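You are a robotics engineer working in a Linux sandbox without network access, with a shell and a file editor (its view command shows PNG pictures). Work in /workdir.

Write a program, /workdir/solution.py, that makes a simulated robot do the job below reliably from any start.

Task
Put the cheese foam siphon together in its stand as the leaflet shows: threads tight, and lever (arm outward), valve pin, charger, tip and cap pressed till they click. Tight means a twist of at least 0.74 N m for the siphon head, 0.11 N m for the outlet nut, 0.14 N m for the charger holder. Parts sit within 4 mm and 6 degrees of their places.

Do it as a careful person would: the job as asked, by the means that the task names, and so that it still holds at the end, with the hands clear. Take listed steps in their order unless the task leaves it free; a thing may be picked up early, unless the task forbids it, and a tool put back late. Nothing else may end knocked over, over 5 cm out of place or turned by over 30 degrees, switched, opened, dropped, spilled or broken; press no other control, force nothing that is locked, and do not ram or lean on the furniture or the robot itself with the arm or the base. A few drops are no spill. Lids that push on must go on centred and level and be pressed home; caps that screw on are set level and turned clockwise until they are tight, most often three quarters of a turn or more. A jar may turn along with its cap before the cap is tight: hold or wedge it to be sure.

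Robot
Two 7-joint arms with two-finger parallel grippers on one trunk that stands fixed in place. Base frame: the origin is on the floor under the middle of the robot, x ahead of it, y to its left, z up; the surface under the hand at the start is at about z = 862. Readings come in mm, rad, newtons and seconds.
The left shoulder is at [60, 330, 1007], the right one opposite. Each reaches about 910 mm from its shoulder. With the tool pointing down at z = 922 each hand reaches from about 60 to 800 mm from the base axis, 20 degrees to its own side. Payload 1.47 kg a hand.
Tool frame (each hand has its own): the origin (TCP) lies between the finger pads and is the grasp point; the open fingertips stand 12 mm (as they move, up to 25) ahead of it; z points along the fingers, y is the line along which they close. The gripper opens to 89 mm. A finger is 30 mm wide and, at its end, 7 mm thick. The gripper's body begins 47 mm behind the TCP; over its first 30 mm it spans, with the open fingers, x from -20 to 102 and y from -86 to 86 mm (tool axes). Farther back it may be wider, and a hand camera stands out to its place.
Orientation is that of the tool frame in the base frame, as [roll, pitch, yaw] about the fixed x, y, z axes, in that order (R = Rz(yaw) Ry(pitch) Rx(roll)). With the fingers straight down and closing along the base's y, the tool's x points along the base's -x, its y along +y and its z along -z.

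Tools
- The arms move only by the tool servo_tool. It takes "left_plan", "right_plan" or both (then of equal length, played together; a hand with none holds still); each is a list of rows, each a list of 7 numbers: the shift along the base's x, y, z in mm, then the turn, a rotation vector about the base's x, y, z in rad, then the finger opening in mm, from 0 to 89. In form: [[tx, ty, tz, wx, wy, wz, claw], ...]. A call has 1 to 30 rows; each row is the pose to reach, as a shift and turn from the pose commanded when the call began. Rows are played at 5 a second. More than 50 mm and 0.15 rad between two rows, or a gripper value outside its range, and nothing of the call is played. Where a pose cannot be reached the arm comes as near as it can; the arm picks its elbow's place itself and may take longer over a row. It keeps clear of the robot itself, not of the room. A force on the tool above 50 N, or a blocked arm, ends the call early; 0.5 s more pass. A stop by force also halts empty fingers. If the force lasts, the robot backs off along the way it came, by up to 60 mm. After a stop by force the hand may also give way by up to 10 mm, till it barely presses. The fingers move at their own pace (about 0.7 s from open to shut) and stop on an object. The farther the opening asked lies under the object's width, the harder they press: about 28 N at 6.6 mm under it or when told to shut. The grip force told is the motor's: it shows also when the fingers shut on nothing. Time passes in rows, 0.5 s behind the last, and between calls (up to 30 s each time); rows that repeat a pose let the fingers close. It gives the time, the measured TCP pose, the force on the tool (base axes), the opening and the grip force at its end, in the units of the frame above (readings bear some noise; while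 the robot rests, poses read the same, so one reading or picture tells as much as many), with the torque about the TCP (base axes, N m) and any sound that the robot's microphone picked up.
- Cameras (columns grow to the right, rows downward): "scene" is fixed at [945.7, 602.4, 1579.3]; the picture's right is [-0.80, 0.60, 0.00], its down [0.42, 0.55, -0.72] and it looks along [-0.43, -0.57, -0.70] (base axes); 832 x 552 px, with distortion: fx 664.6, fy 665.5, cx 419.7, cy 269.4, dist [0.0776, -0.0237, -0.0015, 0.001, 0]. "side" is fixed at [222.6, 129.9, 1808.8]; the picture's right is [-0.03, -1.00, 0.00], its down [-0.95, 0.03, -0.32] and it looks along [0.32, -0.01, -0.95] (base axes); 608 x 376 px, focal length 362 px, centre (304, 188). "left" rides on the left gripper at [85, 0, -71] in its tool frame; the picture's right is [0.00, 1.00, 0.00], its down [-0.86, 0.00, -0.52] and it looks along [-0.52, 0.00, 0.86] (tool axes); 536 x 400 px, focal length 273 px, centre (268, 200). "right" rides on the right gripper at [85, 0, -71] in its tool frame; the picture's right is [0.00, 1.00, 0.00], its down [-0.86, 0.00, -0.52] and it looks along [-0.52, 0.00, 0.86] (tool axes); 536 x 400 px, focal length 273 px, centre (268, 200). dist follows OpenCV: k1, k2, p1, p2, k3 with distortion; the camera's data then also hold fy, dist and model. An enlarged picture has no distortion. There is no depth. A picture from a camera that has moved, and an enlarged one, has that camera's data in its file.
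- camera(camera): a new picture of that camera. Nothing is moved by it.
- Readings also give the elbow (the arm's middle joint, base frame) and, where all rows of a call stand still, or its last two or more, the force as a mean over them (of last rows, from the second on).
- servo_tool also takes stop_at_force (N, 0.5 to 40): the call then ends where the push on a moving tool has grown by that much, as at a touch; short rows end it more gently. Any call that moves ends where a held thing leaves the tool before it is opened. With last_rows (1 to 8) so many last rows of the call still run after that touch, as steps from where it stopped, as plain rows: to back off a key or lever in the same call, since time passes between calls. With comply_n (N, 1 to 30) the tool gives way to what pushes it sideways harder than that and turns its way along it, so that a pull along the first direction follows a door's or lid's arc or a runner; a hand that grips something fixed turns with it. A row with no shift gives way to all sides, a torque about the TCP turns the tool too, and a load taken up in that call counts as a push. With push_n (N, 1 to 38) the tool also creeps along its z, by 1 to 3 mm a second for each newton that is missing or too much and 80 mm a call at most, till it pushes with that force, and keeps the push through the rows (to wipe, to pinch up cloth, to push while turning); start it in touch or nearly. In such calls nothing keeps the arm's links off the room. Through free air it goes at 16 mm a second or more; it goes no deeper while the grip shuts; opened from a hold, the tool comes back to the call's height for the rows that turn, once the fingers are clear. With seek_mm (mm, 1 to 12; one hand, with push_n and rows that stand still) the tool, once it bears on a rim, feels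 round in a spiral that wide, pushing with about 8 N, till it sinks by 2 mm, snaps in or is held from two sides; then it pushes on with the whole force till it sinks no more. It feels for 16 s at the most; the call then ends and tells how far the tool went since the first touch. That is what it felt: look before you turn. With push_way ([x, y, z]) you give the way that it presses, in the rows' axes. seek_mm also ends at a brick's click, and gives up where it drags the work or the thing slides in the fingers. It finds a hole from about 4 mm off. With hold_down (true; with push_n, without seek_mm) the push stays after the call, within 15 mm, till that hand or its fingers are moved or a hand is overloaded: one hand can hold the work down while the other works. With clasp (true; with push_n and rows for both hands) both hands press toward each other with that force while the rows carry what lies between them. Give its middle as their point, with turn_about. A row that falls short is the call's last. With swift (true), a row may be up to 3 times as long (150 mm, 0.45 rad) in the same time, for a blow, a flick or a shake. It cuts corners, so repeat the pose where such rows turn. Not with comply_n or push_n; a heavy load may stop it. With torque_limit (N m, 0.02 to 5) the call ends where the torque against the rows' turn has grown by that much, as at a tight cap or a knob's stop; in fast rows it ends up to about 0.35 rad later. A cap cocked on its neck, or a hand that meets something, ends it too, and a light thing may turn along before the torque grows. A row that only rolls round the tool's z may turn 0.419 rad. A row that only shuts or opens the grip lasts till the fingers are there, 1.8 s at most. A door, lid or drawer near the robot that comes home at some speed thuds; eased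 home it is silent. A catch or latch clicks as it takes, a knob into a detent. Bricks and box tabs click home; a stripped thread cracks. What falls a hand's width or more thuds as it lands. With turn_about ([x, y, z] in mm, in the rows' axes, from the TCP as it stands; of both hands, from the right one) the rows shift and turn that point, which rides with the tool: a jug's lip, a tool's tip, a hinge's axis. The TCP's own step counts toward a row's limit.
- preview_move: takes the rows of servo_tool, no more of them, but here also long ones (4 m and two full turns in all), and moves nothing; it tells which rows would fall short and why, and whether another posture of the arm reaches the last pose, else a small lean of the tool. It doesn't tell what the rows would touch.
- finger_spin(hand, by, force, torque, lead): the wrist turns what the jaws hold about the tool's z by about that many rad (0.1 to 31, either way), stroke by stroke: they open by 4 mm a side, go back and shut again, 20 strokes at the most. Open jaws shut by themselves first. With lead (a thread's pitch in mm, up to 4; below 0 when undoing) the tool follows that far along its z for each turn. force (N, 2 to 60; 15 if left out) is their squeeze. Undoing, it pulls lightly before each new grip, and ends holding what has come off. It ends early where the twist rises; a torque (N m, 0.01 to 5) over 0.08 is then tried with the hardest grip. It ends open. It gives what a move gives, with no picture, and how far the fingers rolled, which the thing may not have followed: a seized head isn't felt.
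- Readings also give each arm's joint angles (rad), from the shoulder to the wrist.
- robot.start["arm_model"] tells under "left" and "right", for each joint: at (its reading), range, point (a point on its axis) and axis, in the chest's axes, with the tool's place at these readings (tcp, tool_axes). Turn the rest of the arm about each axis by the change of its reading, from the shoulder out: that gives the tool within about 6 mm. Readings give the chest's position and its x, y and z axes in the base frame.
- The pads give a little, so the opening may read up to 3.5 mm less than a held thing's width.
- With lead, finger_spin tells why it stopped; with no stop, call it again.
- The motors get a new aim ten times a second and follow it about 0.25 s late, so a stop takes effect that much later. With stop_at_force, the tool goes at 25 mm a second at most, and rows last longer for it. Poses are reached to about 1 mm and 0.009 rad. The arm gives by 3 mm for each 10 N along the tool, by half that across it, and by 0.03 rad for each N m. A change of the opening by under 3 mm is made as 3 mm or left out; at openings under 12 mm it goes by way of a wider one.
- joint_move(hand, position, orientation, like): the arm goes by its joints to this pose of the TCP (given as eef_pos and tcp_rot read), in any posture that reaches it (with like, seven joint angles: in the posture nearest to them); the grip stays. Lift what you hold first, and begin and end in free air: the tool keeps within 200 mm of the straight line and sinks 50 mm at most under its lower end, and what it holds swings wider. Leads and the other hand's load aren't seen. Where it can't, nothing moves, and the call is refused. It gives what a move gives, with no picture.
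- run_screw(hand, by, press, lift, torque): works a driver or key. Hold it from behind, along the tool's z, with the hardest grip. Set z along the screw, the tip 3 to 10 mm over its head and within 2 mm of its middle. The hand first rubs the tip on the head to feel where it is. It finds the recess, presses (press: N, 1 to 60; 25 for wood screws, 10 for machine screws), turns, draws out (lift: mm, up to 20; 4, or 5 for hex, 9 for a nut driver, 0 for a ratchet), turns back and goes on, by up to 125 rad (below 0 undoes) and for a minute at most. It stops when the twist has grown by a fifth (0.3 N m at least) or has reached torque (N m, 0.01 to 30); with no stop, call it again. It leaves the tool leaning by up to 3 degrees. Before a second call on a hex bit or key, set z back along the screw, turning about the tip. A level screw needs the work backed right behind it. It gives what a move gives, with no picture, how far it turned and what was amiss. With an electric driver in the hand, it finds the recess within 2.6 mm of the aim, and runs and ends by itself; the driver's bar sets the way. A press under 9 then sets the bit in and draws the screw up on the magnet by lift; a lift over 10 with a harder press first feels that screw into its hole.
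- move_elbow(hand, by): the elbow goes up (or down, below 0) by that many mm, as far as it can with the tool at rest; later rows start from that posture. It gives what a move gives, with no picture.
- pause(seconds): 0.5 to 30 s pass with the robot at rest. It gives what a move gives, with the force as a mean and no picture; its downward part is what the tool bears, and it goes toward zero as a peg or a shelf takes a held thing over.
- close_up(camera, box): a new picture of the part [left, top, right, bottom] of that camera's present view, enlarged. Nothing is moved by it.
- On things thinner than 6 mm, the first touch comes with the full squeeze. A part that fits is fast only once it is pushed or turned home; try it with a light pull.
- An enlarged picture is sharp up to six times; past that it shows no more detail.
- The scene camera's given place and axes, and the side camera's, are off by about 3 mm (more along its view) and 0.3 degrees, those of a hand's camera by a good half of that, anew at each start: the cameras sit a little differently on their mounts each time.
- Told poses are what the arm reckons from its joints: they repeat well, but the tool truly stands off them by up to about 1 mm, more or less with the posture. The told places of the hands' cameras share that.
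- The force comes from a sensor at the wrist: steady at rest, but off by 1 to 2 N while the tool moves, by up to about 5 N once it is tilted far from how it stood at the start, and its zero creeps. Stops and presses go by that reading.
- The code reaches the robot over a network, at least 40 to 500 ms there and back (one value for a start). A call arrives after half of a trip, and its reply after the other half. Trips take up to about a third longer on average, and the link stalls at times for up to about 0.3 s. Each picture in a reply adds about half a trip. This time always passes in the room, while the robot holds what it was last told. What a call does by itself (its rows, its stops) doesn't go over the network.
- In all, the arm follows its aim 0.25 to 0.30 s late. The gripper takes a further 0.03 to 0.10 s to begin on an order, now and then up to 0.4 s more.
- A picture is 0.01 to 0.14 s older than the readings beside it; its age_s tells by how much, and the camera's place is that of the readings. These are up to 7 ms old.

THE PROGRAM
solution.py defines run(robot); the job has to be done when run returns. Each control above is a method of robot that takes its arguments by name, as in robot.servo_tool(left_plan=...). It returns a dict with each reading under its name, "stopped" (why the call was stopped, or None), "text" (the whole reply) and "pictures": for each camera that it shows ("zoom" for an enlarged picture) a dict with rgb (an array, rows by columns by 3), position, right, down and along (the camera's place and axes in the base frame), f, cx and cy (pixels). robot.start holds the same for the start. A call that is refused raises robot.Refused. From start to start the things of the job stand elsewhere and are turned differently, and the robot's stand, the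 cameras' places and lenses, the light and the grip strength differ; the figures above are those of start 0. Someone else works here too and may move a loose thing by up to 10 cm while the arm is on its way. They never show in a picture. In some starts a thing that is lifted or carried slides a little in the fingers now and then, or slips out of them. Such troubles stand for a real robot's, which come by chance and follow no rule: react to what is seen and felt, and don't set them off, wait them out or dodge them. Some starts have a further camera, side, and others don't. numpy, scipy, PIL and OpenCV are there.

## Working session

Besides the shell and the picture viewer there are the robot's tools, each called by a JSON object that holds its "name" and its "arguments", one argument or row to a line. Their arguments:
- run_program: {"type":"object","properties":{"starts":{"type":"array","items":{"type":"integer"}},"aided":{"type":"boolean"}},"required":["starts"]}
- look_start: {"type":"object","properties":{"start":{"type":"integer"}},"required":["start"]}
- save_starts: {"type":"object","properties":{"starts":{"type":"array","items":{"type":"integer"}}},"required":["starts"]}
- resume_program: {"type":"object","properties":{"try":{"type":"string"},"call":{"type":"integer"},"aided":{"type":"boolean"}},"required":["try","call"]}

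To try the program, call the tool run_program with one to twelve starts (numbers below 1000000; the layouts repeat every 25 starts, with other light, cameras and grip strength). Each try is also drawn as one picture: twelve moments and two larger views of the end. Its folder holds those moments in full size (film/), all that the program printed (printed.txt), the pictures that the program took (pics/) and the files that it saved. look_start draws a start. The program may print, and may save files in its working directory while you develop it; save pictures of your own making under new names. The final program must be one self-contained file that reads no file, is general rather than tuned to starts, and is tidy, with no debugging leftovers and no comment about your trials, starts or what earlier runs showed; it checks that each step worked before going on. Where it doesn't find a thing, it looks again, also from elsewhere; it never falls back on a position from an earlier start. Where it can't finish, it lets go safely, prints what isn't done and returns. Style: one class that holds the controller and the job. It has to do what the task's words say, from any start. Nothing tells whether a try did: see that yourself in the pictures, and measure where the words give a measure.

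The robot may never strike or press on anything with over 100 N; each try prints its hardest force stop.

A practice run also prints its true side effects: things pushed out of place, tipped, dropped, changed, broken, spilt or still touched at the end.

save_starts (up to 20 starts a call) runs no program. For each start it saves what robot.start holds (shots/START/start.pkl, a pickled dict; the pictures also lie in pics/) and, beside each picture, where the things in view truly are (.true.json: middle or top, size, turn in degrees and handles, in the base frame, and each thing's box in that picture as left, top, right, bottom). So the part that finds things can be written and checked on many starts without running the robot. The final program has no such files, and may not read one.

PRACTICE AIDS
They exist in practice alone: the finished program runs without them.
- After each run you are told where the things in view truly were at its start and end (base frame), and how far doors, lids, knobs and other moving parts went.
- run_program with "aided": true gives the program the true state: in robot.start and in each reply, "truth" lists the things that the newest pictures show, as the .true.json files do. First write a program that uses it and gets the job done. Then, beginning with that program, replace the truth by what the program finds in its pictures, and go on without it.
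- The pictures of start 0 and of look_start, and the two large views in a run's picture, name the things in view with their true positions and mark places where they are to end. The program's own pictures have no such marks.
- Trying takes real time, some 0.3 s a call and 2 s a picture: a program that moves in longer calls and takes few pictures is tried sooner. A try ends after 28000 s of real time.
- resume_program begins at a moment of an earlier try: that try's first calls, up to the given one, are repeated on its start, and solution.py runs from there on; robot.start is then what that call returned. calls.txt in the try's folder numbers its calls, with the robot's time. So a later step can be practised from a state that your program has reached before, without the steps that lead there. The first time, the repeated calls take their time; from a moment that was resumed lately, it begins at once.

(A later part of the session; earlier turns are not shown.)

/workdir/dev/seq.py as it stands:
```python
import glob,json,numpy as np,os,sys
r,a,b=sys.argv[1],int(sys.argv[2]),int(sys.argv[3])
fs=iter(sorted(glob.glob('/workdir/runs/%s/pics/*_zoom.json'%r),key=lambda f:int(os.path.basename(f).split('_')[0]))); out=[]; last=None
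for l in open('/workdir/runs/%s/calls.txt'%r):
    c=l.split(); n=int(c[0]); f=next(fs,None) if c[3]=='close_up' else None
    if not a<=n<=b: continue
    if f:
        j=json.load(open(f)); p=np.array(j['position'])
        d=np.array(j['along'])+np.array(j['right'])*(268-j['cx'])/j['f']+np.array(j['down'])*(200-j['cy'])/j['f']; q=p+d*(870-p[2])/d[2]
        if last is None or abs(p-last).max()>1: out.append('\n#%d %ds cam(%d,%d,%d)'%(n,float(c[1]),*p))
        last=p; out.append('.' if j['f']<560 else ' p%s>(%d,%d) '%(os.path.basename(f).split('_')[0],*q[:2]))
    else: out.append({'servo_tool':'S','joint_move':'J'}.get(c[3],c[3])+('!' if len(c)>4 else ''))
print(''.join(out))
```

View /workdir/runs/089_start317/film.png

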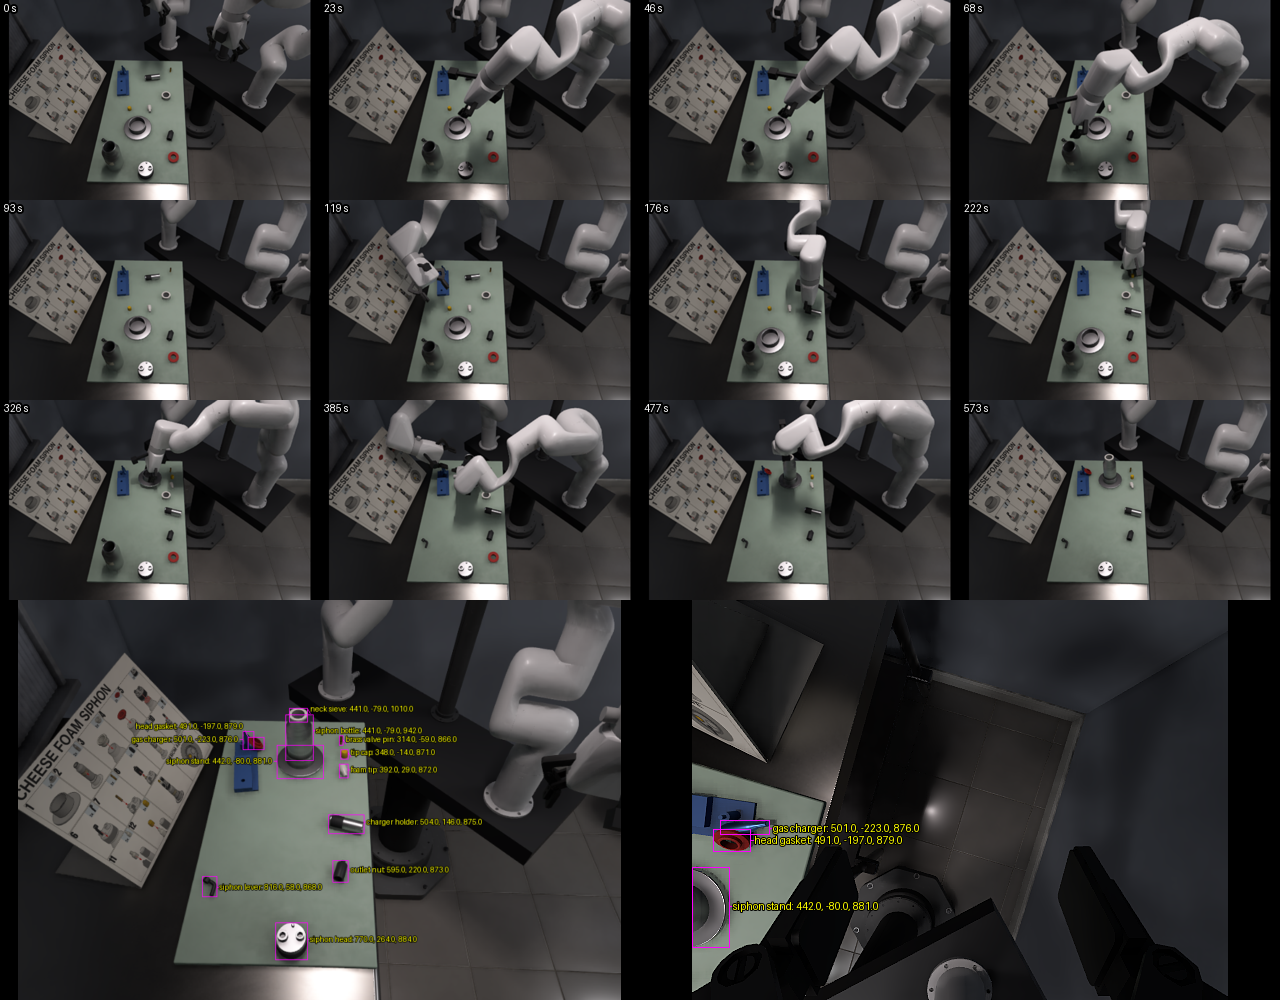

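View /workdir/runs/089_start313/film.png

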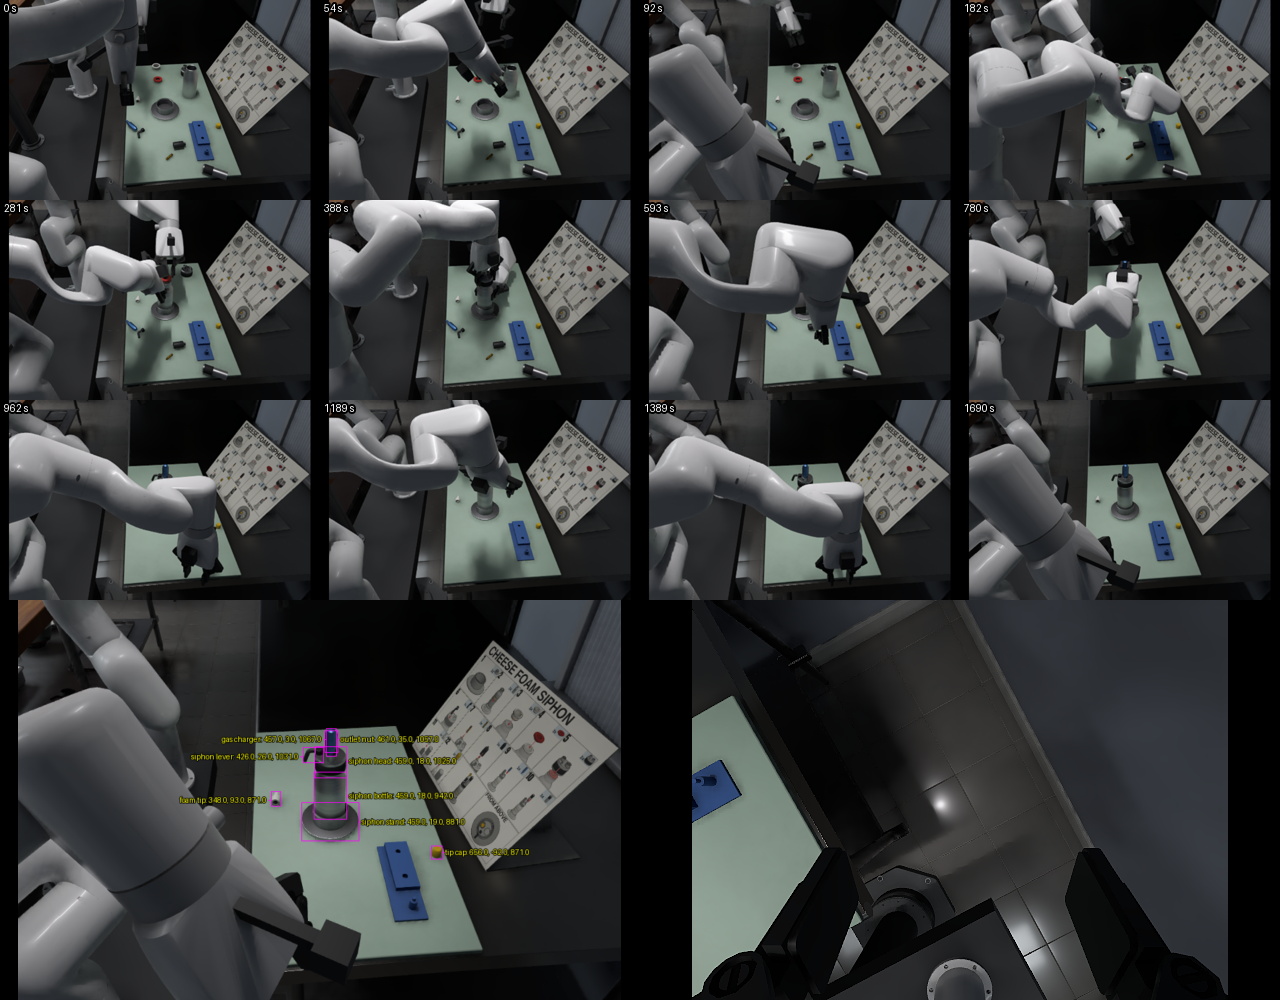

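```bash
cd /workdir; python3 dev/seq.py 089_start317 262 370 | cut -c1-200; echo; python3 dev/seq.py 089_start313 492 560 | cut -c1-200
```

```text
JJJJJJ
#268 478s cam(275,-80,1081) p306>(954,-79) JJJSSSSSJJJJ
#281 502s cam(419,-203,1143) p320>(467,54) J
#283 504s cam(557,-126,1144) p322>(309,-35) JJ
#286 508s cam(437,-83,1100) p325>(443,-83) SJJ
#290 513s cam(693,142,1241)....J
#295 515s cam(464,-91,1241).... p338>(495,-204)  p339>(495,-206)  p340>(506,-199)  p341>(491,-200)  p342>(507,-215)  p343>(487,-215) JJJ
#308 525s cam(497,-198,1108) p347>(495,-202) JJ
#311 530s cam(817,115,1180)..
#313 530s cam(817,116,1181)..J
#316 531s cam(492,-208,1181).... p360>(498,-202)  p361>(496,-201)  p362>(506,-206)  p363>(488,-192)  p364>(490,-210)  p365>(506,-190) JJJ
#329 540s cam(502,-201,1098) p369>(500,-203) J p371>(500,-203) JJ
#334 547s cam(681,268,1182)....J
#339 549s cam(355,-55,1182).... p383>(508,-190)  p384>(508,-218)  p385>(489,-187)  p386>(482,-205) J
#348 554s cam(662,-38,1181).... p392>(501,-220)  p393>(497,-187)  p394>(484,-228) J
#356 558s cam(518,101,1182).
#357 558s cam(518,101,1183)... p401>(534,-169)  p402>(517,-166)  p403>(534,-172) JJJ
#366 566s cam(464,36,1145) p407>(420,-228) J
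#368 569s cam(565,-84,1144) p409>(300,-84) JJ

JJSJ
#496 796s cam(368,2,1240) p545>(520,29) SSSSSSJJSJJ
#508 818s cam(473,-117,1191) p557>(419,186) JJ
#511 822s cam(340,-40,1192) p561>(635,70) SJ
#514 828s cam(494,-240,1017) p564>(591,-290) SSSSSSSSJ
#524 841s cam(579,-288,1136) p574>(584,-288) SJ
#527 846s cam(492,199,1241)....J
#532 848s cam(481,-134,1240)....
#536 850s cam(492,200,1241) p586>(497,7) 
#537 851s cam(481,-134,1240) p587>(470,-23)  p588>(500,17) 
#539 851s cam(492,200,1241) p589>(487,48)  p590>(430,-67) 
#541 852s cam(481,-134,1240) p591>(435,-18) 
#542 854s cam(492,200,1241) p592>(659,140)  p593>(678,190) 
#544 854s cam(481,-134,1240) p594>(436,-306) JJ
#547 858s cam(440,-307,1122) p597>(435,-308) SJ
#550 864s cam(429,-223,1020) p600>(429,-322) .... p606>(478,-307)  p607>(429,-307)  p608>(396,-307)  p609>(357,-307)  p610>(502,-307) .
```

```bash
cd /workdir; cat src/5_find.py
```

```text
    # ------------------------------------------------------------------ finding things

    def tint(self, view, colour):
        """Per pixel: how much it looks like this colour (0 to 1)."""
        if colour not in view:
            ratio = cv2.GaussianBlur(view["rgb"].astype(np.float32), (0, 0), 0.9) / self.mat_colour[view["camera"]]
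            usual, spread = np.float32(COLOURS[colour])
            off = (np.log(ratio + 0.08) @ SHADES.T - usual) / spread
            view[colour] = 1 / (1 + dot(off, off) ** 3)
        return view[colour]

    def ridges(self, view, slack):
        """For eight directions: how clear an edge of that direction is within slack pixels."""
        if ("ridges", slack) not in view:
            slopes = self.slopes(view)
            steep = slopes[..., 0]
            crest = np.clip(3 * steep / cv2.dilate(steep, np.ones((3, 3))) - 2, 0, 1) * steep ** 2 / (steep ** 2 + 2)
            reach = cv2.getStructuringElement(cv2.MORPH_ELLIPSE, (2 * slack + 1,) * 2)
            view["ridges", slack] = np.stack([cv2.blur(cv2.dilate(
                crest * np.clip(2.5 * slopes[..., 1:] @ np.float32(way[:2]) - 1.2, 0, 1), reach), (3, 3))
                .astype(np.float16) for way in heading(circle(8))])
        return view["ridges", slack]

    def sketch(self, name, pose, eye):
        """A few points of a thing as seen from about there: on its edges (with tangents), faces and around it."""
        middle, reach = self.extent(name)
        way = carry(inverse(pose), eye) - middle
        key = name, tuple(np.round(5 * unit(way))), round(2 * np.log(size(way)))
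        if key not in self.cache:
            points, tangents, normals, weights = self.outline(name, pose, eye)
            frames, lengths, _, colours = self.skin(name)
            facing = dot(frames[:, 2], unit(middle + way - frames[:, 0]))
            faces = np.flatnonzero((colours != "") & (facing > np.where(colours == "mirror", 0.8, 0.35)))
            faces = faces[evenly(lengths[faces] * facing[faces], 90)]
            faces = faces[~self.hidden(frames[faces, 0] + 0.3 * frames[faces, 2], middle + way, {name: np.eye(4)})]
            edges, faces = evenly(weights, 60), faces[::1 + len(faces) // 40]
            rays = unit(points[edges] - middle - way)
            aside = unit(np.cross(rays, tangents[edges]))
            around = points[edges] + aside * np.sign(dot(aside, normals[edges]))[:, None] * (2.5 + reach / 20)
            around = around[~self.hidden(around + 2 * reach * rays, middle + way, {name: np.eye(4)})]
            self.cache[key] = points[edges], tangents[edges], frames[faces, 0], colours[faces], around
        return self.cache[key]

    def likeness(self, view, name, pose, offsets):
        """How well the view's colours suit the thing at the pose, shifted by each of the offsets (0 to 1)."""
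        _, _, faces, colours, _ = self.sketch(name, pose, place(view["pose"]))
        pixels = self.project(view, carry(pose, faces) + offsets[:, None])
        return sum((self.sample(self.tint(view, colour), pixels[:, colours == colour]).sum(1)
                    for colour in set(colours)), np.zeros(len(offsets))) / max(len(faces), 1)

    def rests(self, name, odd=False):
        """The ways in which a thing usually lies on a level top, or all the other ways."""
        if name == "leaflet":
            return turn(Z, bearing(axis(self.mat, 0)) + np.arange(-0.36, 0.37, 0.04)) @ turn(Y, LEAFLET_LEAN)
        if name == "lever":
            roll, pitch = grid(circle(12), (-1, -0.5, 0, 0.5, 1)) if odd else ([np.pi / 2, -np.pi / 2], 0.09)
            tilts = turn(Y, pitch) @ turn(X, roll)
        elif odd:
            tilts = turn(Y, np.array([0, 0.12, 0.38, 0.5, 0.62, 1]) * np.pi)
        else:
            tilts = turn(Y, [0 if name in STANDING else np.pi / 2])
        found = []
        for tilt in tilts:
            level = shift(-carry(tilt, self.extent(name)[0])) @ tilt
            level[2, 3] -= self.bottom(name, level)
            round_about = abs(tilt[2, 2]) > 0.999 and name not in ("lever", "block") and (odd or name != "head")
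            found += list(turn(Z, circle(1 if round_about else 48 if name == "block" else 24)) @ level)
        return found

    def guesses(self, view, name, near=None, odd=False, off_mat=False):
        """Rough poses of a thing that suit the view, best first; near is a point and a distance."""
        middle, reach = self.extent(name)
        eye, step = place(view["pose"]), np.clip(reach / 8, 2, 5)
        spots = self.mat_spots(step, 130)
        x, y, _ = carry(inverse(self.mat), spots).T
        if near:
            wanted = size((spots - near[0])[:, :2]) < near[1]
        elif name == "leaflet":
            wanted = x > MAT_HALF[0] - 20
        else:
            wanted = ((self.mat_margin(spots) < -8) == off_mat) & self.over_table(spots)
        rests = self.rests(name, odd)
        scale = view["focal"] / (eye[2] - MAT_Z)
        own = np.max([self.tint(view, colour) for colour in set(self.skin(name)[3]) - {""}], 0)
        middles = spots + carry(rests[len(rests) // 2], middle)
        pixels = np.round(self.project(view, middles)).astype(int)
        wanted &= ((pixels >= 0) & (pixels < own.shape[::-1])).all(1)
        wanted[wanted] = cv2.blur(own, (int(1.2 * min(reach, 70) * scale) | 1,) * 2).T[tuple(pixels[wanted].T)] > 0.1
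        wanted[wanted] = ~self.hidden(middles[wanted] + 4 * Z, eye, {n: p for n, p in self.poses.items() if n != name})
        spots, cells = spots[wanted], (x // 90 * 100 + y // 90)[wanted]
        ridges = self.ridges(view, int(np.clip(round(0.6 * step * scale), 1, 8)))
        found = []
        for cell, rest in itertools.product(set(cells), rests):
            centre = spots[cells == cell].mean(0)
            pose, offsets = shift(centre) @ rest, spots[cells == cell] - centre
            colour = self.likeness(view, name, pose, offsets)
            offsets, colour = offsets[colour > 0.3], colour[colour > 0.3]
            if not len(offsets):
                continue
            points, tangents, _, _, around = self.sketch(name, pose, eye)
            alike = self.sample(own, self.project(view, carry(pose, around) + offsets[:, None])).mean(1)
            along = self.project(view, carry(pose, points + tangents)) - self.project(view, carry(pose, points))
            ways = np.round((bearing(along) + np.pi / 2) * 8 / np.pi).astype(int) % 8
            pixels = np.round(self.project(view, carry(pose, points) + offsets[:, None])).astype(int)
            inside = np.clip(pixels, 0, np.array(ridges.shape[:0:-1]) - 1)
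            edges = np.where((pixels == inside).all(-1), ridges[ways, inside[..., 1], inside[..., 0]], 0.2)
            scores = edges.mean(1) * colour * (1 - (0.4 if odd else 0.8) * alike)
            found += [(scores[i], offsets[i], pose) for i in np.argsort(-scores)[:4]]
        found.sort(key=lambda guess: -guess[0])
        return [(score, shift(offset) @ pose) for score, offset, pose in found[:400] if score > 0.08]

    def bunches(self, name, guesses):
        """The guesses sorted by place: for each place its best score and a few clearly different poses."""
        bunches = []
        for score, pose in guesses:
            apart = [size(self.middle(name, pose) - self.middle(name, poses[0])) for _, poses in bunches]
            if min(apart, default=np.inf) > 0.5 * self.extent(name)[1] + 4:
                bunches.append((score, [pose]))
                continue
            poses = bunches[np.argmin(apart)][1]
            if all(size(twist(pose, other)) > 0.4 or size(place(pose) - place(other)) > 9 for other in poses[:24]):
                poses.append(pose)
        return bunches

    def judge(self, view, name, pose):
        """Fit a loose thing to the view from a rough pose; the sighting's worth counts edges and colours."""
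        ray = unit(self.middle(name, pose) - place(view["pose"]))
        tilt = 0.015 if abs(pose[2, 2]) > 0.999 or name == "leaflet" else 0.12
        spread = np.diag([2.5, 2.5, 2.5, tilt, tilt, min(4 / self.extent(name)[1], 0.14)])
        spread[:3, :3] += 3 * np.outer(ray, ray)
        sighting = self.sight(view, {name: pose}, spread)
        colour = 1 if name == "bottle" else self.likeness(view, name, sighting["pose"], np.zeros((1, 3)))[0]
        middle, score = self.middle(name, sighting["pose"]), sighting["score"]
        if name in PARTS and self.mat_margin(middle) < 25:      # a strip beside the mat has sides, but no ends
            score = min(score, 2 * sighting["weakest"]) * self.over_table(middle)
        edges = score / (0.55 if name in FAINT else 0.72) * min(sighting["shown"] / 0.6, 1)
        return dict(sighting, edges=edges, worth=edges * min(colour / 0.7, 1), view=view,
                    doubt=self.doubt(name, sighting["pose"]))

    def doubt(self, name, pose):
        """How much less a sighting counts at or beyond the mat's edge, where much else can pass for a part."""
        return 0.25 * np.clip(1 - self.mat_margin(self.middle(name, pose)) / 12, 0, 1) * (name in PARTS)

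    def settled(self, name, pose, eye):
        """The pose, laid level and onto the table, the mat or the block where it is nearly so."""
        up = pose[2, :3]
        rests = [(-0.135, np.sign(up[1]), -0.045)] if name == "lever" else [up * Z, up * (X + Y)]
        for rest in unit(np.array(rests)):
            if rest @ up > 0.988:
                pose = displaced(pose, self.extent(name)[0], np.r_[0, 0, 0, np.cross(pose[:3, :3] @ rest, Z)])
        ray, points = self.middle(name, pose) - eye, carry(pose, self.skin(name)[0][:, 0])
        ground = np.maximum(self.floor(self.middle(name, pose)), self.block_top(points, 4) * (name in PARTS[1:]))
        gap = (points[:, 2] - ground).min()
        way = Z + 8 * unit(ray)[2] * unit(ray)
        return shift(-gap * way / way[2]) @ pose if gap < 1 + size(ray) / 70 and name != "leaflet" else pose

    def clashes(self, name, pose):
        """Whether a thing at this pose would lie partly inside another one."""
        own = self.balls_at(name, pose)[::3]
        others = [self.balls_at(*thing) for thing in self.poses.items() if thing[0] not in (name, "leaflet")]
        return any(np.mean((size(own[:, None, :3] - balls[:, :3]) < balls[:, 3]).any(1)) > 0.2 for balls in others)

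    def note(self, sighting, needed):
        """Keep the pose of a sighted thing if the sighting is worth that much; returns it if so."""
        if sighting["worth"] < needed:
            return None
        name = sighting["name"]
        pose = self.settled(name, self.right_way(sighting), place(sighting["view"]["pose"]))
        if self.clashes(name, pose):
            return None
        self.poses[name] = pose
        return sighting

    def close_look(self, camera, name, pose):
        return self.shoot(camera, self.middle(name, pose), self.extent(name)[1] + 12)

    def best_fit(self, view, name, poses):
        """The best sighting from these rough poses; a head that fits poorly is also tried turned about its axis."""
        best = max((self.judge(view, name, pose) for pose in poses), key=WORTH)
        for count in (24, 1) if name == "head" and LIKELY / 2 < best["worth"] < SURE else (1,):
            best = max(best, *(self.judge(view, name, best["pose"] @ spin) for spin in turn(Z, circle(count))),
                       key=WORTH)
        return best

    def right_way(self, sighting):
        """The sighted pose, or the one with the other end up if that accounts for more of the picture's edges."""
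        name, pose = sighting["name"], sighting["pose"]
        if name not in REVERSIBLE or abs(pose[2, 2]) < 0.9:
            return pose
        middle, up = self.extent(name)[0], axis(self.poses.get(name, np.eye(4)))
        turned = self.best_fit(sighting["view"], name,
                               pose @ shift(middle) @ turn(X, np.pi) @ shift(0, 0, (-6, 0, 6)) @ shift(-middle))
        return max(sighting, turned,
                   key=lambda fit: fit["length"] * (fit["score"] - 0.15) * (1 + 0.04 * up @ axis(fit["pose"])))["pose"]

    def find(self, name, views, tried=(), **where):
        """Search the views for a thing, but not at spots tried twice; returns the best sighting of it, enlarged."""
        leads = [(score * (1 - 1.5 * self.doubt(name, poses[0])), view["camera"], poses) for view in views
                 for score, poses in self.bunches(name, self.guesses(view, name, **where))
                 if sum(size(self.middle(name, poses[0]) - spot) < 20 for spot in tried) < 2]
        best = {"name": name, "worth": 0.0, "doubt": 0.0}
        for _, camera, poses in sorted(leads, key=lambda lead: -lead[0])[:6]:
            if merit(best) < SURE:
                view = self.close_look(camera, name, poses[0])
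                best = max(best, self.best_fit(view, name, poses[:24 if where.get("odd") else 5]), key=merit)
        return best

    def look_again(self, hand, name, pose):
        """Fit a thing anew from where the hand is, there or (if it was known) near by; returns the sighting or None."""
        view = self.close_look(hand, name, pose)
        best = self.best_fit(view, name, [pose])
        best["worth"] = max(best["worth"], best["edges"] - 0.15)
        if best["worth"] < SURE and name in PARTS[1:]:
            guesses = self.guesses(view, name, (self.middle(name, pose), 14), odd=True)
            for _, poses in self.bunches(name, guesses)[:2]:
                best = max(best, self.best_fit(view, name, poses[:24]), key=WORTH)
        if best["worth"] >= LIKELY or name not in self.poses:
            return self.note(best, LIKELY)
        across = np.cross(self.middle(name, best["pose"]) - self.middle(name), axis(view["pose"]))
        stayed = size(across) < 4 and size(twist(pose, best["pose"])) < 0.2
        return (stayed and self.note(best, POSSIBLE)
                or self.note(self.find(name, [self.scan(hand)], near=(place(pose), 160)), LIKELY))

    def examine(self, name, pose):
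        """Look from near at what may be the thing; tells whether it is."""
        point = self.middle(name, pose)
        hand = min(self.free_hands(), key=lambda hand: size(self.shoulder[hand] - point))
        self.park(OTHER[hand])
        return self.overlook(hand, point, 200 + 1.5 * self.extent(name)[1]) and self.look_again(hand, name, pose)

    def free_hands(self):
        return [hand for hand in HANDS if not self.held[hand]]

    def survey(self, along, across, height):
        """Views of the mat by the free hands from these places."""
        views = []
        for hand in self.free_hands()[:2 if across else 1]:
            point = carry(self.mat, np.array([along, across * np.sign(self.shoulder[hand][1]), 0]))
            if not views and size((place(self.tool(OTHER[hand])) - point)[:2]) < 250:
                self.park(OTHER[hand])
            if self.overlook(hand, point, height):
                views.append(self.scan(hand))
        return views

    def track_down(self, name, views, usual, tried, thorough):
        """Look from near at what may be the thing, lying as usual or not, and keep what is most like it."""
        leads, seen = [usual], []
        for odd, off_mat in ((False, True), (True, False), (True, True))[:2 + thorough]:
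            if name in PARTS[1:] and max(map(WORTH, leads)) < 1:
                leads.append(self.find(name, views, tried, odd=odd, off_mat=off_mat))
        for lead in sorted((lead for lead in leads if lead["worth"] > LIKELY / 2), key=merit, reverse=True):
            if max(map(merit, seen), default=0) < SURE:
                tried.append(self.middle(name, lead["pose"]))
                seen += filter(None, [self.examine(name, lead["pose"])])
                self.poses.pop(name, None)
        if seen:
            self.note(max(seen, key=merit), LIKELY)

    def hunt(self, names, ruled_out=()):
        """Look over the mat from one place after another till these things are found; tells whether they are."""
        for name in names:
            self.poses.pop(name, None)
        tried = {name: 2 * list(ruled_out) for name in names}
        for overlook in OVERLOOKS:
            views, usual = self.survey(*overlook), {}
            for name in names:
                if name not in self.poses:
                    usual[name] = self.find(name, views, tried[name])
                    self.note(usual[name], SURE + usual[name]["doubt"] if len(names) > 1 else np.inf)
            for name in names:
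                if name not in self.poses:
                    self.track_down(name, views, usual[name], tried[name], overlook != OVERLOOKS[0])
            if all(name in self.poses for name in names):
                return True
        return False

    def look_elsewhere(self, name):
        """See whether something else has been mistaken for a part that can't be taken; tells whether it has."""
        pose = self.poses[name]
        found = self.hunt([name], [self.middle(name)])
        self.poses.setdefault(name, pose)
        return found

    def locate(self, name):
        """Tells whether a thing's place is known, after looking for it if need be."""
        if name in self.lost and name not in self.poses:
            self.examine(name, self.lost[name])
        self.lost.pop(name, None)
        if name not in self.poses and not self.hunt([name]):
            return False
        if self.at_block(name):
            for thing in ("block", name):
                self.examine(thing, self.poses[thing])
        return True

    def at_block(self, name):
        """Whether a part lies on the drying block or so near that a finger hardly fits between."""
        return name != "stand" and self.block_top(self.balls_at(name, self.poses[name])[:, :3], -20).any()

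    def find_leaflet(self):
        """Find the leaflet behind the mat, so as to keep clear of it."""
        point = carry(self.mat, np.array([MAT_HALF[0] + 110, 0, 110]))
        aside, elevation, roll = grid((-0.3, -0.15, 0, 0.15, 0.3), (0.6, 0.75, 0.9), (0, np.pi))
        for hand in HANDS:
            tools = self.aim(hand, point, bearing(-axis(self.mat, 0)) + aside, elevation, 450, roll, 0.15 + 0 * roll)
            self.park(OTHER[hand])
            if (self.reach(hand, tools, 3 * abs(aside), room=20) is not None
                    and self.note(self.find("leaflet", [self.scan(hand)]), LIKELY)):
                return

    def calibrate(self, hand):
        """See the stand with the hand turned in several ways, to learn how the camera sits on its mount."""
        azimuth, elevation, roll = grid(circle(12), (0.9, 1.15, 1.4), circle(12))
        rows, values = [np.c_[np.eye(3) / 4, np.zeros((3, 3))], 2 * np.eye(6)[5:]], [np.zeros(3), [2 * MAT_Z]]
        tools = []
        for _ in range(4):
            choices = self.aim(hand, self.middle("stand"), azimuth, elevation, 215, roll, 0.12 + 0 * roll)
            alike = sum((np.exp(np.sum(choices[:, :3, :3] * tool[:3, :3], (1, 2)) - 1) for tool in tools), 0 * roll)
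            before = place(self.poses["stand"])
            sighting = (self.reach(hand, choices, alike, room=20) is not None
                        and self.look_again(hand, "stand", self.poses["stand"]))
            if not sighting:
                break
            if tools and size(place(self.poses["stand"]) - before) > 15:
                self.calibrate(hand)
                return
            tools.append(self.tool(hand))
            rows.append(np.c_[-tools[-1][:3, :3], np.eye(3)])
            values.append(place(sighting["pose"]))
        if tools:
            solution = np.linalg.lstsq(np.vstack(rows), np.concatenate(values), rcond=None)[0]
            self.mount_error[hand] = self.mount_error[hand] + solution[:3]
            self.poses["stand"] = shift(solution[3:])
```

```bash
cd /workdir; cat src/6_take.py
```

```text
    # ------------------------------------------------------------------ taking and setting down

    def grips(self, name, pose):
        """The ways to take a thing at this pose: tool poses, widths, costs, and kinds (below 0: can't set it in)."""
        found = []
        pitch, side, share, spin = grid(np.arange(-11, 13), np.arange(-2, 3), (1, 0.6), circle(36))
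        lean, base = pitch * np.pi / 12, min(self.bottom(name, pose), MAT_Z)
        for handle, (height, width, deepest, aside, bare) in enumerate(HANDLES[name]):
            foot, slant = LEVER_AXES[handle] if name == "lever" else (0 * Z, 0)
            shaft = pose @ shift(foot) @ turn(Y, slant) @ shift(height * Z)
            upright = shaft[2, 2]
            if bare is None:
                shaft = shaft @ turn(Z, bearing(shaft[2])) @ turn(X, np.pi / 2)
            level = 0 if abs(shaft[2, 2]) > 0.95 else bearing(shaft[2])
            offset = np.choose(side + 2, (-12.5, -aside, 0, aside, 12.5))
            frames = shaft @ turn(Z, level + spin) @ turn(Y, lean) @ turn(X, np.pi) @ shift(offset, 0, 0)
            corners = carry(frames, np.array([(x, y * (width / 2 + 9), 0) for x in (-15.5, 15.5) for y in (-1, 1)]))
            ground = np.maximum(self.floor(corners), self.block_top(corners, -1)).clip(base)
            room = (corners[..., 2] - ground - 0.7).min(-1) / np.maximum(-frames[:, 2, 2], 0.01)
            depth = np.minimum(room, deepest) * share
            tools = frames @ shift(0, 0, depth - tip_ahead(width))
            lowest = height - depth * np.cos(lean) - offset * np.sin(lean) - 16 * abs(np.sin(lean))
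            cost = 2 * (1 - depth / deepest) + 0.15 * abs(side) ** 3 + np.maximum(2.5 - depth, 0)
            usable = (depth > 1.2) & (frames[:, 2, 2] < 0.01)
            setting = ((bare is not None and lowest >= bare) & (abs(side) < 2) & (depth > 0.35 * deepest)
                       & (abs(pitch) < 8))
            if bare is None:
                usable &= (abs(upright) < 0.5) & (abs(np.cos(spin)) > 0.85)
                cost += 2 + 8 * abs(np.sin(spin))
            elif name == "bottle":
                usable &= lowest > 124 if handle else abs(pitch) > 3
                cost += handle * (1 + 9 * (upright < 0.5))
            elif name == "lever":
                setting &= (side * pitch > 0) & (abs(pitch) > 4) & (abs(np.sin(2 * (level + spin))) < 0.6)
                cost += 0.5 * np.minimum(abs(abs(pitch) - 6), 3) + (side * pitch <= 0)
            elif name in STANDING:
                cost += 1.5 * abs(lean) * max(upright, 0) + 3 * (name in SQUASHED)
            if name in REVERSIBLE:
                usable &= (abs(pitch) > 9) == handle
            if name == "lever" and usable.any():
                usable[usable] = self.hand_clearance(tools[usable], width + 3, self.balls_at(name, pose)) > 0
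            found.append((tools, width + 0 * cost, np.where(usable, cost, np.inf),
                          np.where(setting, 1, -1) * (120 * handle + 5 * (pitch + 11) + side + 3)))
        if name == "gasket":
            found.append(self.wall_grips(pose))
        tools, widths, costs, kinds = (np.concatenate(column) for column in zip(*found))
        for failed in self.misses:
            costs += 3 * (size(place(tools - failed)) < 8) * (np.sum((tools * failed)[:, :3, :3], (1, 2)) > 2.8)
        return tools, widths, costs, kinds

    def wall_grips(self, pose):
        """The grips on the gasket's wall: the hand leans, so that one finger's corner dips into the hole."""
        pitch, side, spin = grid((-1, 0, 1), (-1, 1), circle(36))
        lean, top = np.pi / 4 + 0.15 * pitch, PROFILES["gasket"][-2][1]
        corners = pose @ turn(Z, spin) @ shift(-WALL_DIP / np.tan(2 * lean), side * WALL_RADIUS, top - WALL_DIP)
        tools = corners @ turn(Y, -lean) @ turn(X, np.pi) @ shift(FINGER_WIDTH / 2, 0, -tip_ahead(WALL_WIDTH))
        costs = np.where((tools[:, 2, 2] < -0.3) & (pose[2, 2] > 0.8), 0.5 * abs(pitch), np.inf)
        return tools, np.full(len(tools), WALL_WIDTH), costs, 500 + 3 * side + pitch

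    def seat(self, name):
        parent, spot, angle, _ = SEATS[name]
        return self.poses[parent] @ shift(spot) @ turn(Z, angle)

    def ways_in(self, name, within):
        """Routes that bring a part, held so, down onto its seat and leave it, and the options to rate them with."""
        seat = self.seat(name)
        pivot = shift(place(self.poses["head"] if name == "lever" else seat))
        spins = pivot @ turn(Z, circle(24)) @ inverse(pivot) @ self.seated(name, seat)
        lowest = shift(OFF_THE_ARM * (name == "lever")) @ inverse(within)
        routes = spins[:, None] @ [shift(0, 0, SEATS[name][3] + 40) @ inverse(within), lowest, lowest @ shift(-45 * Z)]
        beneath = [other for other in self.built if size(place(self.poses[other] - seat)[:2]) < 5]
        return routes, {"opening": WIDTHS[name] + 8, "room": 0.5, "ignore": (name, SEATS[name][0], *beneath),
                        "grasp": (name, WIDTHS[name], 0)}

    def gaps(self, spots, name, pose):
        """How far each spot (rows) is from each ball (columns) of a thing, seen from above, and the balls' heights."""
        balls = self.balls_at(name, pose)
        return size(spots[:, None, :2] - balls[:, :2]) - balls[:, 3], balls[:, 2] - MAT_Z

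    def spans(self, spots):
        """How far the spots are from the nearer and from the farther shoulder."""
        return np.sort([size((spots - self.shoulder[hand])[:, :2]) for hand in HANDS], 0)

    def free_spots(self, name):
        """A few roomy spots for a thing within easy reach, and their costs."""
        reach = min(self.extent(name)[1], 45)
        spots = self.mat_spots(15, -55)
        things = [thing for thing in {**self.poses, "siphon": shift(self.site)}.items() if thing[0] != name]
        things += [("stand", shift(point)) for point in self.lane[1::2]]
        gaps, heights = (np.hstack(column) for column in zip(*(self.gaps(spots, *thing) for thing in things)))
        near, far = self.spans(spots)
        costs = (4 * np.exp((reach - gaps) / (15 + 0.4 * np.minimum(heights, 140))).max(1)
                 + 20 * (gaps.min(1) < reach + 8)
                 + (np.maximum(far - 600, 0) + abs(np.clip(near, 330, 520) - near)) / 80)
        chosen = []
        for i in np.argsort(costs):
            if len(chosen) < 5 and all(size(spots[i] - spots[chosen]) > 55):
                chosen.append(i)
        return spots[chosen], costs[chosen]

    def ways_down(self, name, within):
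        """Routes that lay a thing, held so, on a free spot of the mat, and the options to rate them with."""
        spots, costs = self.free_spots(name)
        sides = within if name == "lever" else within @ turn(Z, bearing(within[1]) + np.array([0.5, -0.5]) * np.pi)
        rests = self.rests(name, True)[-1:] if upside_down(name, within) else self.rests(name)[::24]
        level = np.array(rests) @ inverse(sides)
        lying, tilts = list(level), [0, 0]
        for tool in level[level[:, 2, 2] > -0.5]:       # too flat for the hand: the thing is left to topple
            tilts.append(np.arccos(max(-tool[2, 2], -1)) - 0.9)
            tool = displaced(tool, carry(within, self.extent(name)[0]),
                             np.r_[0, 0, 0, tilts[-1] * unit(np.cross(Z, axis(tool) + 0.001 * axis(tool, 0)))])
            lying.append(shift(-self.bottom(name, tool @ within) * Z) @ tool)
        spot, spin, way = grid(range(len(spots)), circle(12), range(len(lying)))
        tools = shift(spots[spot]) @ turn(Z, spin) @ np.array(lying)[way]
        return shift(0, 0, (50, 0)) @ tools[:, None], {
            "costs": costs[spot] + 6 * np.array(tilts)[way] + 3 * (way > 1), "opening": WIDTHS[name] + 11, "room": 2,
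            "ignore": (name,)}

    def plan_pick(self, name, onward):
        """The best way to take a loose thing, counting the onward routes: (cost, hand, grip, gap to the fingers)."""
        pose = self.poses[name]
        tools, widths, costs, kinds = self.grips(name, pose)
        allowed = np.isfinite(costs) & ((kinds > 0) | (onward == self.ways_down))
        best, later = (np.inf, None, None, None), {}
        for (gap, room, extra), width, hand in itertools.product(((16, 1.5, 0), (7, 0.5, 1.5), (6, -2.5, 9)),
                                                                 np.unique(widths), HANDS):
            chosen = np.flatnonzero(allowed & (widths == width) & (costs + extra < best[0]))
            if not len(chosen):
                continue
            routes, opening = tools[chosen, None] @ shift(0, 0, (-55, 0, -20, 0)), min(width + gap, 89)
            routes[:, 1] = lifted(routes[:, 1])
            for cost, i, _ in self.foresee(hand, routes, {name} - {"lever"}, costs=costs[chosen] + extra,
                                           opening=opening, room=room, grasp=(name, width)):
                if cost > best[0]:
                    break
                key = hand, kinds[chosen[i]]
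                if key not in later:
                    ways, options = onward(name, inverse(tools[chosen[i]]) @ pose)
                    later[key] = self.effort(hand, ways, **options)
                if cost + later[key] < best[0]:
                    best = cost + later[key], hand, chosen[i], gap
        return best

    def close_in(self, hand, goal, claw, width):
        """Ease the open hand to the goal and close the fingers so far; tells whether they grip a thing that wide."""
        for back, pace in ((25, 5), (3, 5), (0, 1.5)):
            if self.slide(hand, goal @ shift(0, 0, -back), pace=pace, stop_at_force=6)["stopped"]:
                break
        if size(place(self.tool(hand) - goal)) < 3:
            self.nudge(hand, claw=claw)
        return abs(self.opening(hand) + 1 - width) <= 3 and self.state[hand + "_grasp_force"] >= 1

    def take_up(self, hand, name):
        """Note that the hand has gripped a part."""
        self.held[hand] = name, inverse(self.tool(hand)) @ self.poses.pop(name)
        self.gripped[hand] = self.opening(hand)

    def pick(self, name, hand, index, gap):
        """Take a loose part by the planned grip; tells whether the hand has it."""
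        tools, widths, _, _ = self.grips(name, self.poses[name])
        goal, width = tools[index], widths[index]
        self.park(OTHER[hand])
        if (not self.set_jaws(hand, min(width + gap, 89))
                or self.reach(hand, (goal @ shift(0, 0, (-55, 0)))[None], ignore=(name,), room=-6) is None):
            self.misses.append(goal)
            return False
        shaded = any(size(self.middle(name) - spot) < 5 for spot in self.unclear)
        if not self.look_again(hand, name, self.poses[name]) and not shaded:
            self.unclear.append(self.middle(name))
            self.lost[name] = self.poses.pop(name)
            return False
        tools, _, costs, _ = self.grips(name, self.poses[name])
        if size(place(tools[index] - goal)) > 12 or size(twist(goal, tools[index])) > 0.35 or costs[index] > 99:
            return False
        goal = tools[index]
        claw = SQUASHED.get(name, 0) if width == WIDTHS[name] else 0
        if claw and upside_down(name, inverse(goal) @ self.poses[name]):
            claw = FINGER_WIDTH + 2         # leaves room for the other hand's fingers
        if not self.close_in(hand, goal, claw, claw or width):
            self.misses.append(goal)
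            self.nudge(hand, claw=width + gap)
            self.nudge(hand, -55 * axis(goal))
            self.lost[name] = self.poses.pop(name)
            return False
        self.take_up(hand, name)
        self.nudge(hand, 14 * Z if name == "stand" else place(lifted(goal) - goal), pace=10)
        return self.holds(hand)

    def holds(self, hand):
        """Whether the hand still has its part as it took it; one that has slipped is set free and forgotten."""
        if not self.held[hand]:
            return False
        narrower = not self.claw[hand] and self.opening(hand) < self.gripped[hand] - 4
        if narrower or self.state[hand + "_grasp_force"] < 1:
            (name, within), width = self.held[hand], self.free_width(hand)
            print(f"The {name} has slipped from the fingers.")
            pose, self.held[hand] = self.tool(hand) @ within, None
            self.lost[name] = shift((MAT_Z - self.bottom(name, pose)) * Z) @ pose
            self.nudge(hand, claw=width + 7)
            self.nudge(hand, -45 * axis(self.tool(hand)), pace=15)
        return bool(self.held[hand])

    def free_width(self, hand):
        """How wide the held part is where it is gripped, once it is no longer squeezed."""
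        return WIDTHS[self.held[hand][0]] if self.claw[hand] else self.gripped[hand] + 1

    def let_go(self, hand, back=45, slip=(0, 0, 0)):
        """Stop pushing, open the fingers a little, slip them off that way if one is given, and draw the hand back."""
        if size(place(self.tool(hand)) - self.aimed[hand]) > 2:
            self.nudge(hand, place(self.tool(hand)) - self.aimed[hand], pace=4)
        tool, width = self.tool(hand), self.opening(hand)
        if self.held[hand]:
            (name, within), width = self.held[hand], max(width, self.free_width(hand))
            self.poses[name], self.held[hand] = tool @ within, None
        if np.any(slip):
            self.nudge(hand, claw=width + 6)
            self.nudge(hand, slip, pace=4, stop_at_force=4)
        self.nudge(hand, claw=width + 11)
        self.nudge(hand, -back * axis(tool), pace=15)

    def put_down(self, hand):
        """Lay what the hand holds on a free spot, turned so that it is easy to take again; tells whether it did."""
        name, within = self.held[hand]
        routes, options = self.ways_down(name, within)
        self.park(OTHER[hand])
        if name == PARTS[len(self.built)]:
            costs = np.full(len(routes), np.inf)
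            for _, index, _ in list({plan[1]: plan for plan in self.rank(hand, routes, **options)}.values())[:16]:
                self.poses[name] = routes[index, -1] @ within
                costs[index] = min(self.plan_pick(name, self.ways_in)[0], 50)
                del self.poses[name]
                if costs[index] < EASY_PICK / 2:
                    break
            options["costs"] = costs
        index = self.reach(hand, routes, **options)
        if index is None:
            return False
        self.slide(hand, shift(8 * Z) @ routes[index, -1], pace=5, stop_at_force=4)
        self.slide(hand, shift(-3 * Z) @ routes[index, -1], pace=1.5, stop_at_force=3)
        self.let_go(hand)
        self.poses[name] = routes[index, -1] @ within
        toppling = min(size(rest[2, :3] - self.poses[name][2, :3]) for rest in self.rests(name)) > 0.1
        if toppling and name in (*STANDING, "lever"):
            self.hunt([name])
        return True

    def turn_over(self, giver):
        """Pass a part that is held upside down to the other hand, high over the mat; returns the hand that has it."""
        (name, within), taker = self.held[giver], OTHER[giver]
        height, width, deepest, _, _ = HANDLES[name][0]
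        crosswise = within @ shift(height * Z) @ turn(Z, bearing(within[1]))
        grips = crosswise @ turn(Z, circle(2)) @ turn(X, np.pi) @ shift(0, 0, 0.6 * deepest - tip_ahead(width))
        routes = grips[:, None] @ shift(0, 0, (-55, 0))
        spots, across = self.mat_spots(60, -115), np.sign(self.shoulder[taker][1]) * np.pi / 2
        spot, rise, spin, roll = grid(range(len(spots)), (130, 230), (-0.5, 0, 0.5), circle(4))
        tools = shift(spots[spot] + np.outer(rise, Z)) @ turn(Z, across + spin) @ turn(Y, np.pi / 2) @ turn(Z, roll)
        tools, efforts = tools @ inverse(crosswise), np.full(len(tools), np.inf)
        takings = np.concatenate(tools[:, None, None] @ routes)
        for effort, index, _ in self.foresee(taker, takings, opening=width + 20, keep=len(takings))[::-1]:
            efforts[index // 2] = effort
        if not self.set_jaws(taker, width + 20) or self.reach(giver, tools, efforts + rise / 200) is None:
            return giver
        index = self.reach(taker, self.tool(giver) @ routes, room=-50)
        if index is None:
            return giver
        if not self.close_in(taker, self.tool(giver) @ grips[index], self.claw[giver], self.gripped[giver] + 1):
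            self.nudge(taker, claw=width + 20)
            self.nudge(taker, -55 * axis(self.tool(taker)))
            return giver
        self.let_go(giver)
        self.nudge(taker, claw=SQUASHED.get(name, 0))
        self.take_up(taker, name)
        return taker

    def relay(self, name):
        """Move a loose thing to a free spot, and set it right side up; tells whether it did."""
        for _ in range(6):
            if any(self.held.values()) or not self.locate(name):
                return False
            _, hand, index, gap = self.plan_pick(name, self.ways_down)
            if hand is None:
                return False
            if self.pick(name, hand, index, gap) and upside_down(*self.held[hand]):
                hand = self.turn_over(hand)
            if self.holds(hand) and self.put_down(hand):
                return True
        return False

    def make_room(self, name):
        """Move the nearest loose part away from a thing; tells whether it did."""
        gaps = {other: self.gaps(self.middle(name)[None], other, self.poses[other])[0].min()
                for other in PARTS[1:] if other in self.poses and other not in (name, *self.built)}
        return any(self.relay(other) for other in sorted(gaps, key=gaps.get)
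                   if gaps[other] < self.extent(name)[1] + (70 if other == "bottle" else 25))

    def fetch(self, name):
        """Get a part into a hand, by a grip that can set it in; returns the hand, or None."""
        moves = 0
        for _ in range(12):
            if any(self.held.values()) or not self.locate(name):
                return None
            cost, hand, index, gap = self.plan_pick(name, self.ways_in)
            if moves < 4 and cost > EASY_PICK * (1 + moves):
                if not self.relay(name) and hand is None and self.locate(name):
                    self.make_room(name)
                moves += 1
                continue
            if hand is None:
                return None
            if name == "lever":
                self.face(hand, inverse(self.grips(name, self.poses[name])[0][index]) @ self.poses[name])
            if self.pick(name, hand, index, gap):
                return hand
        self.locate(name)
        return None
```

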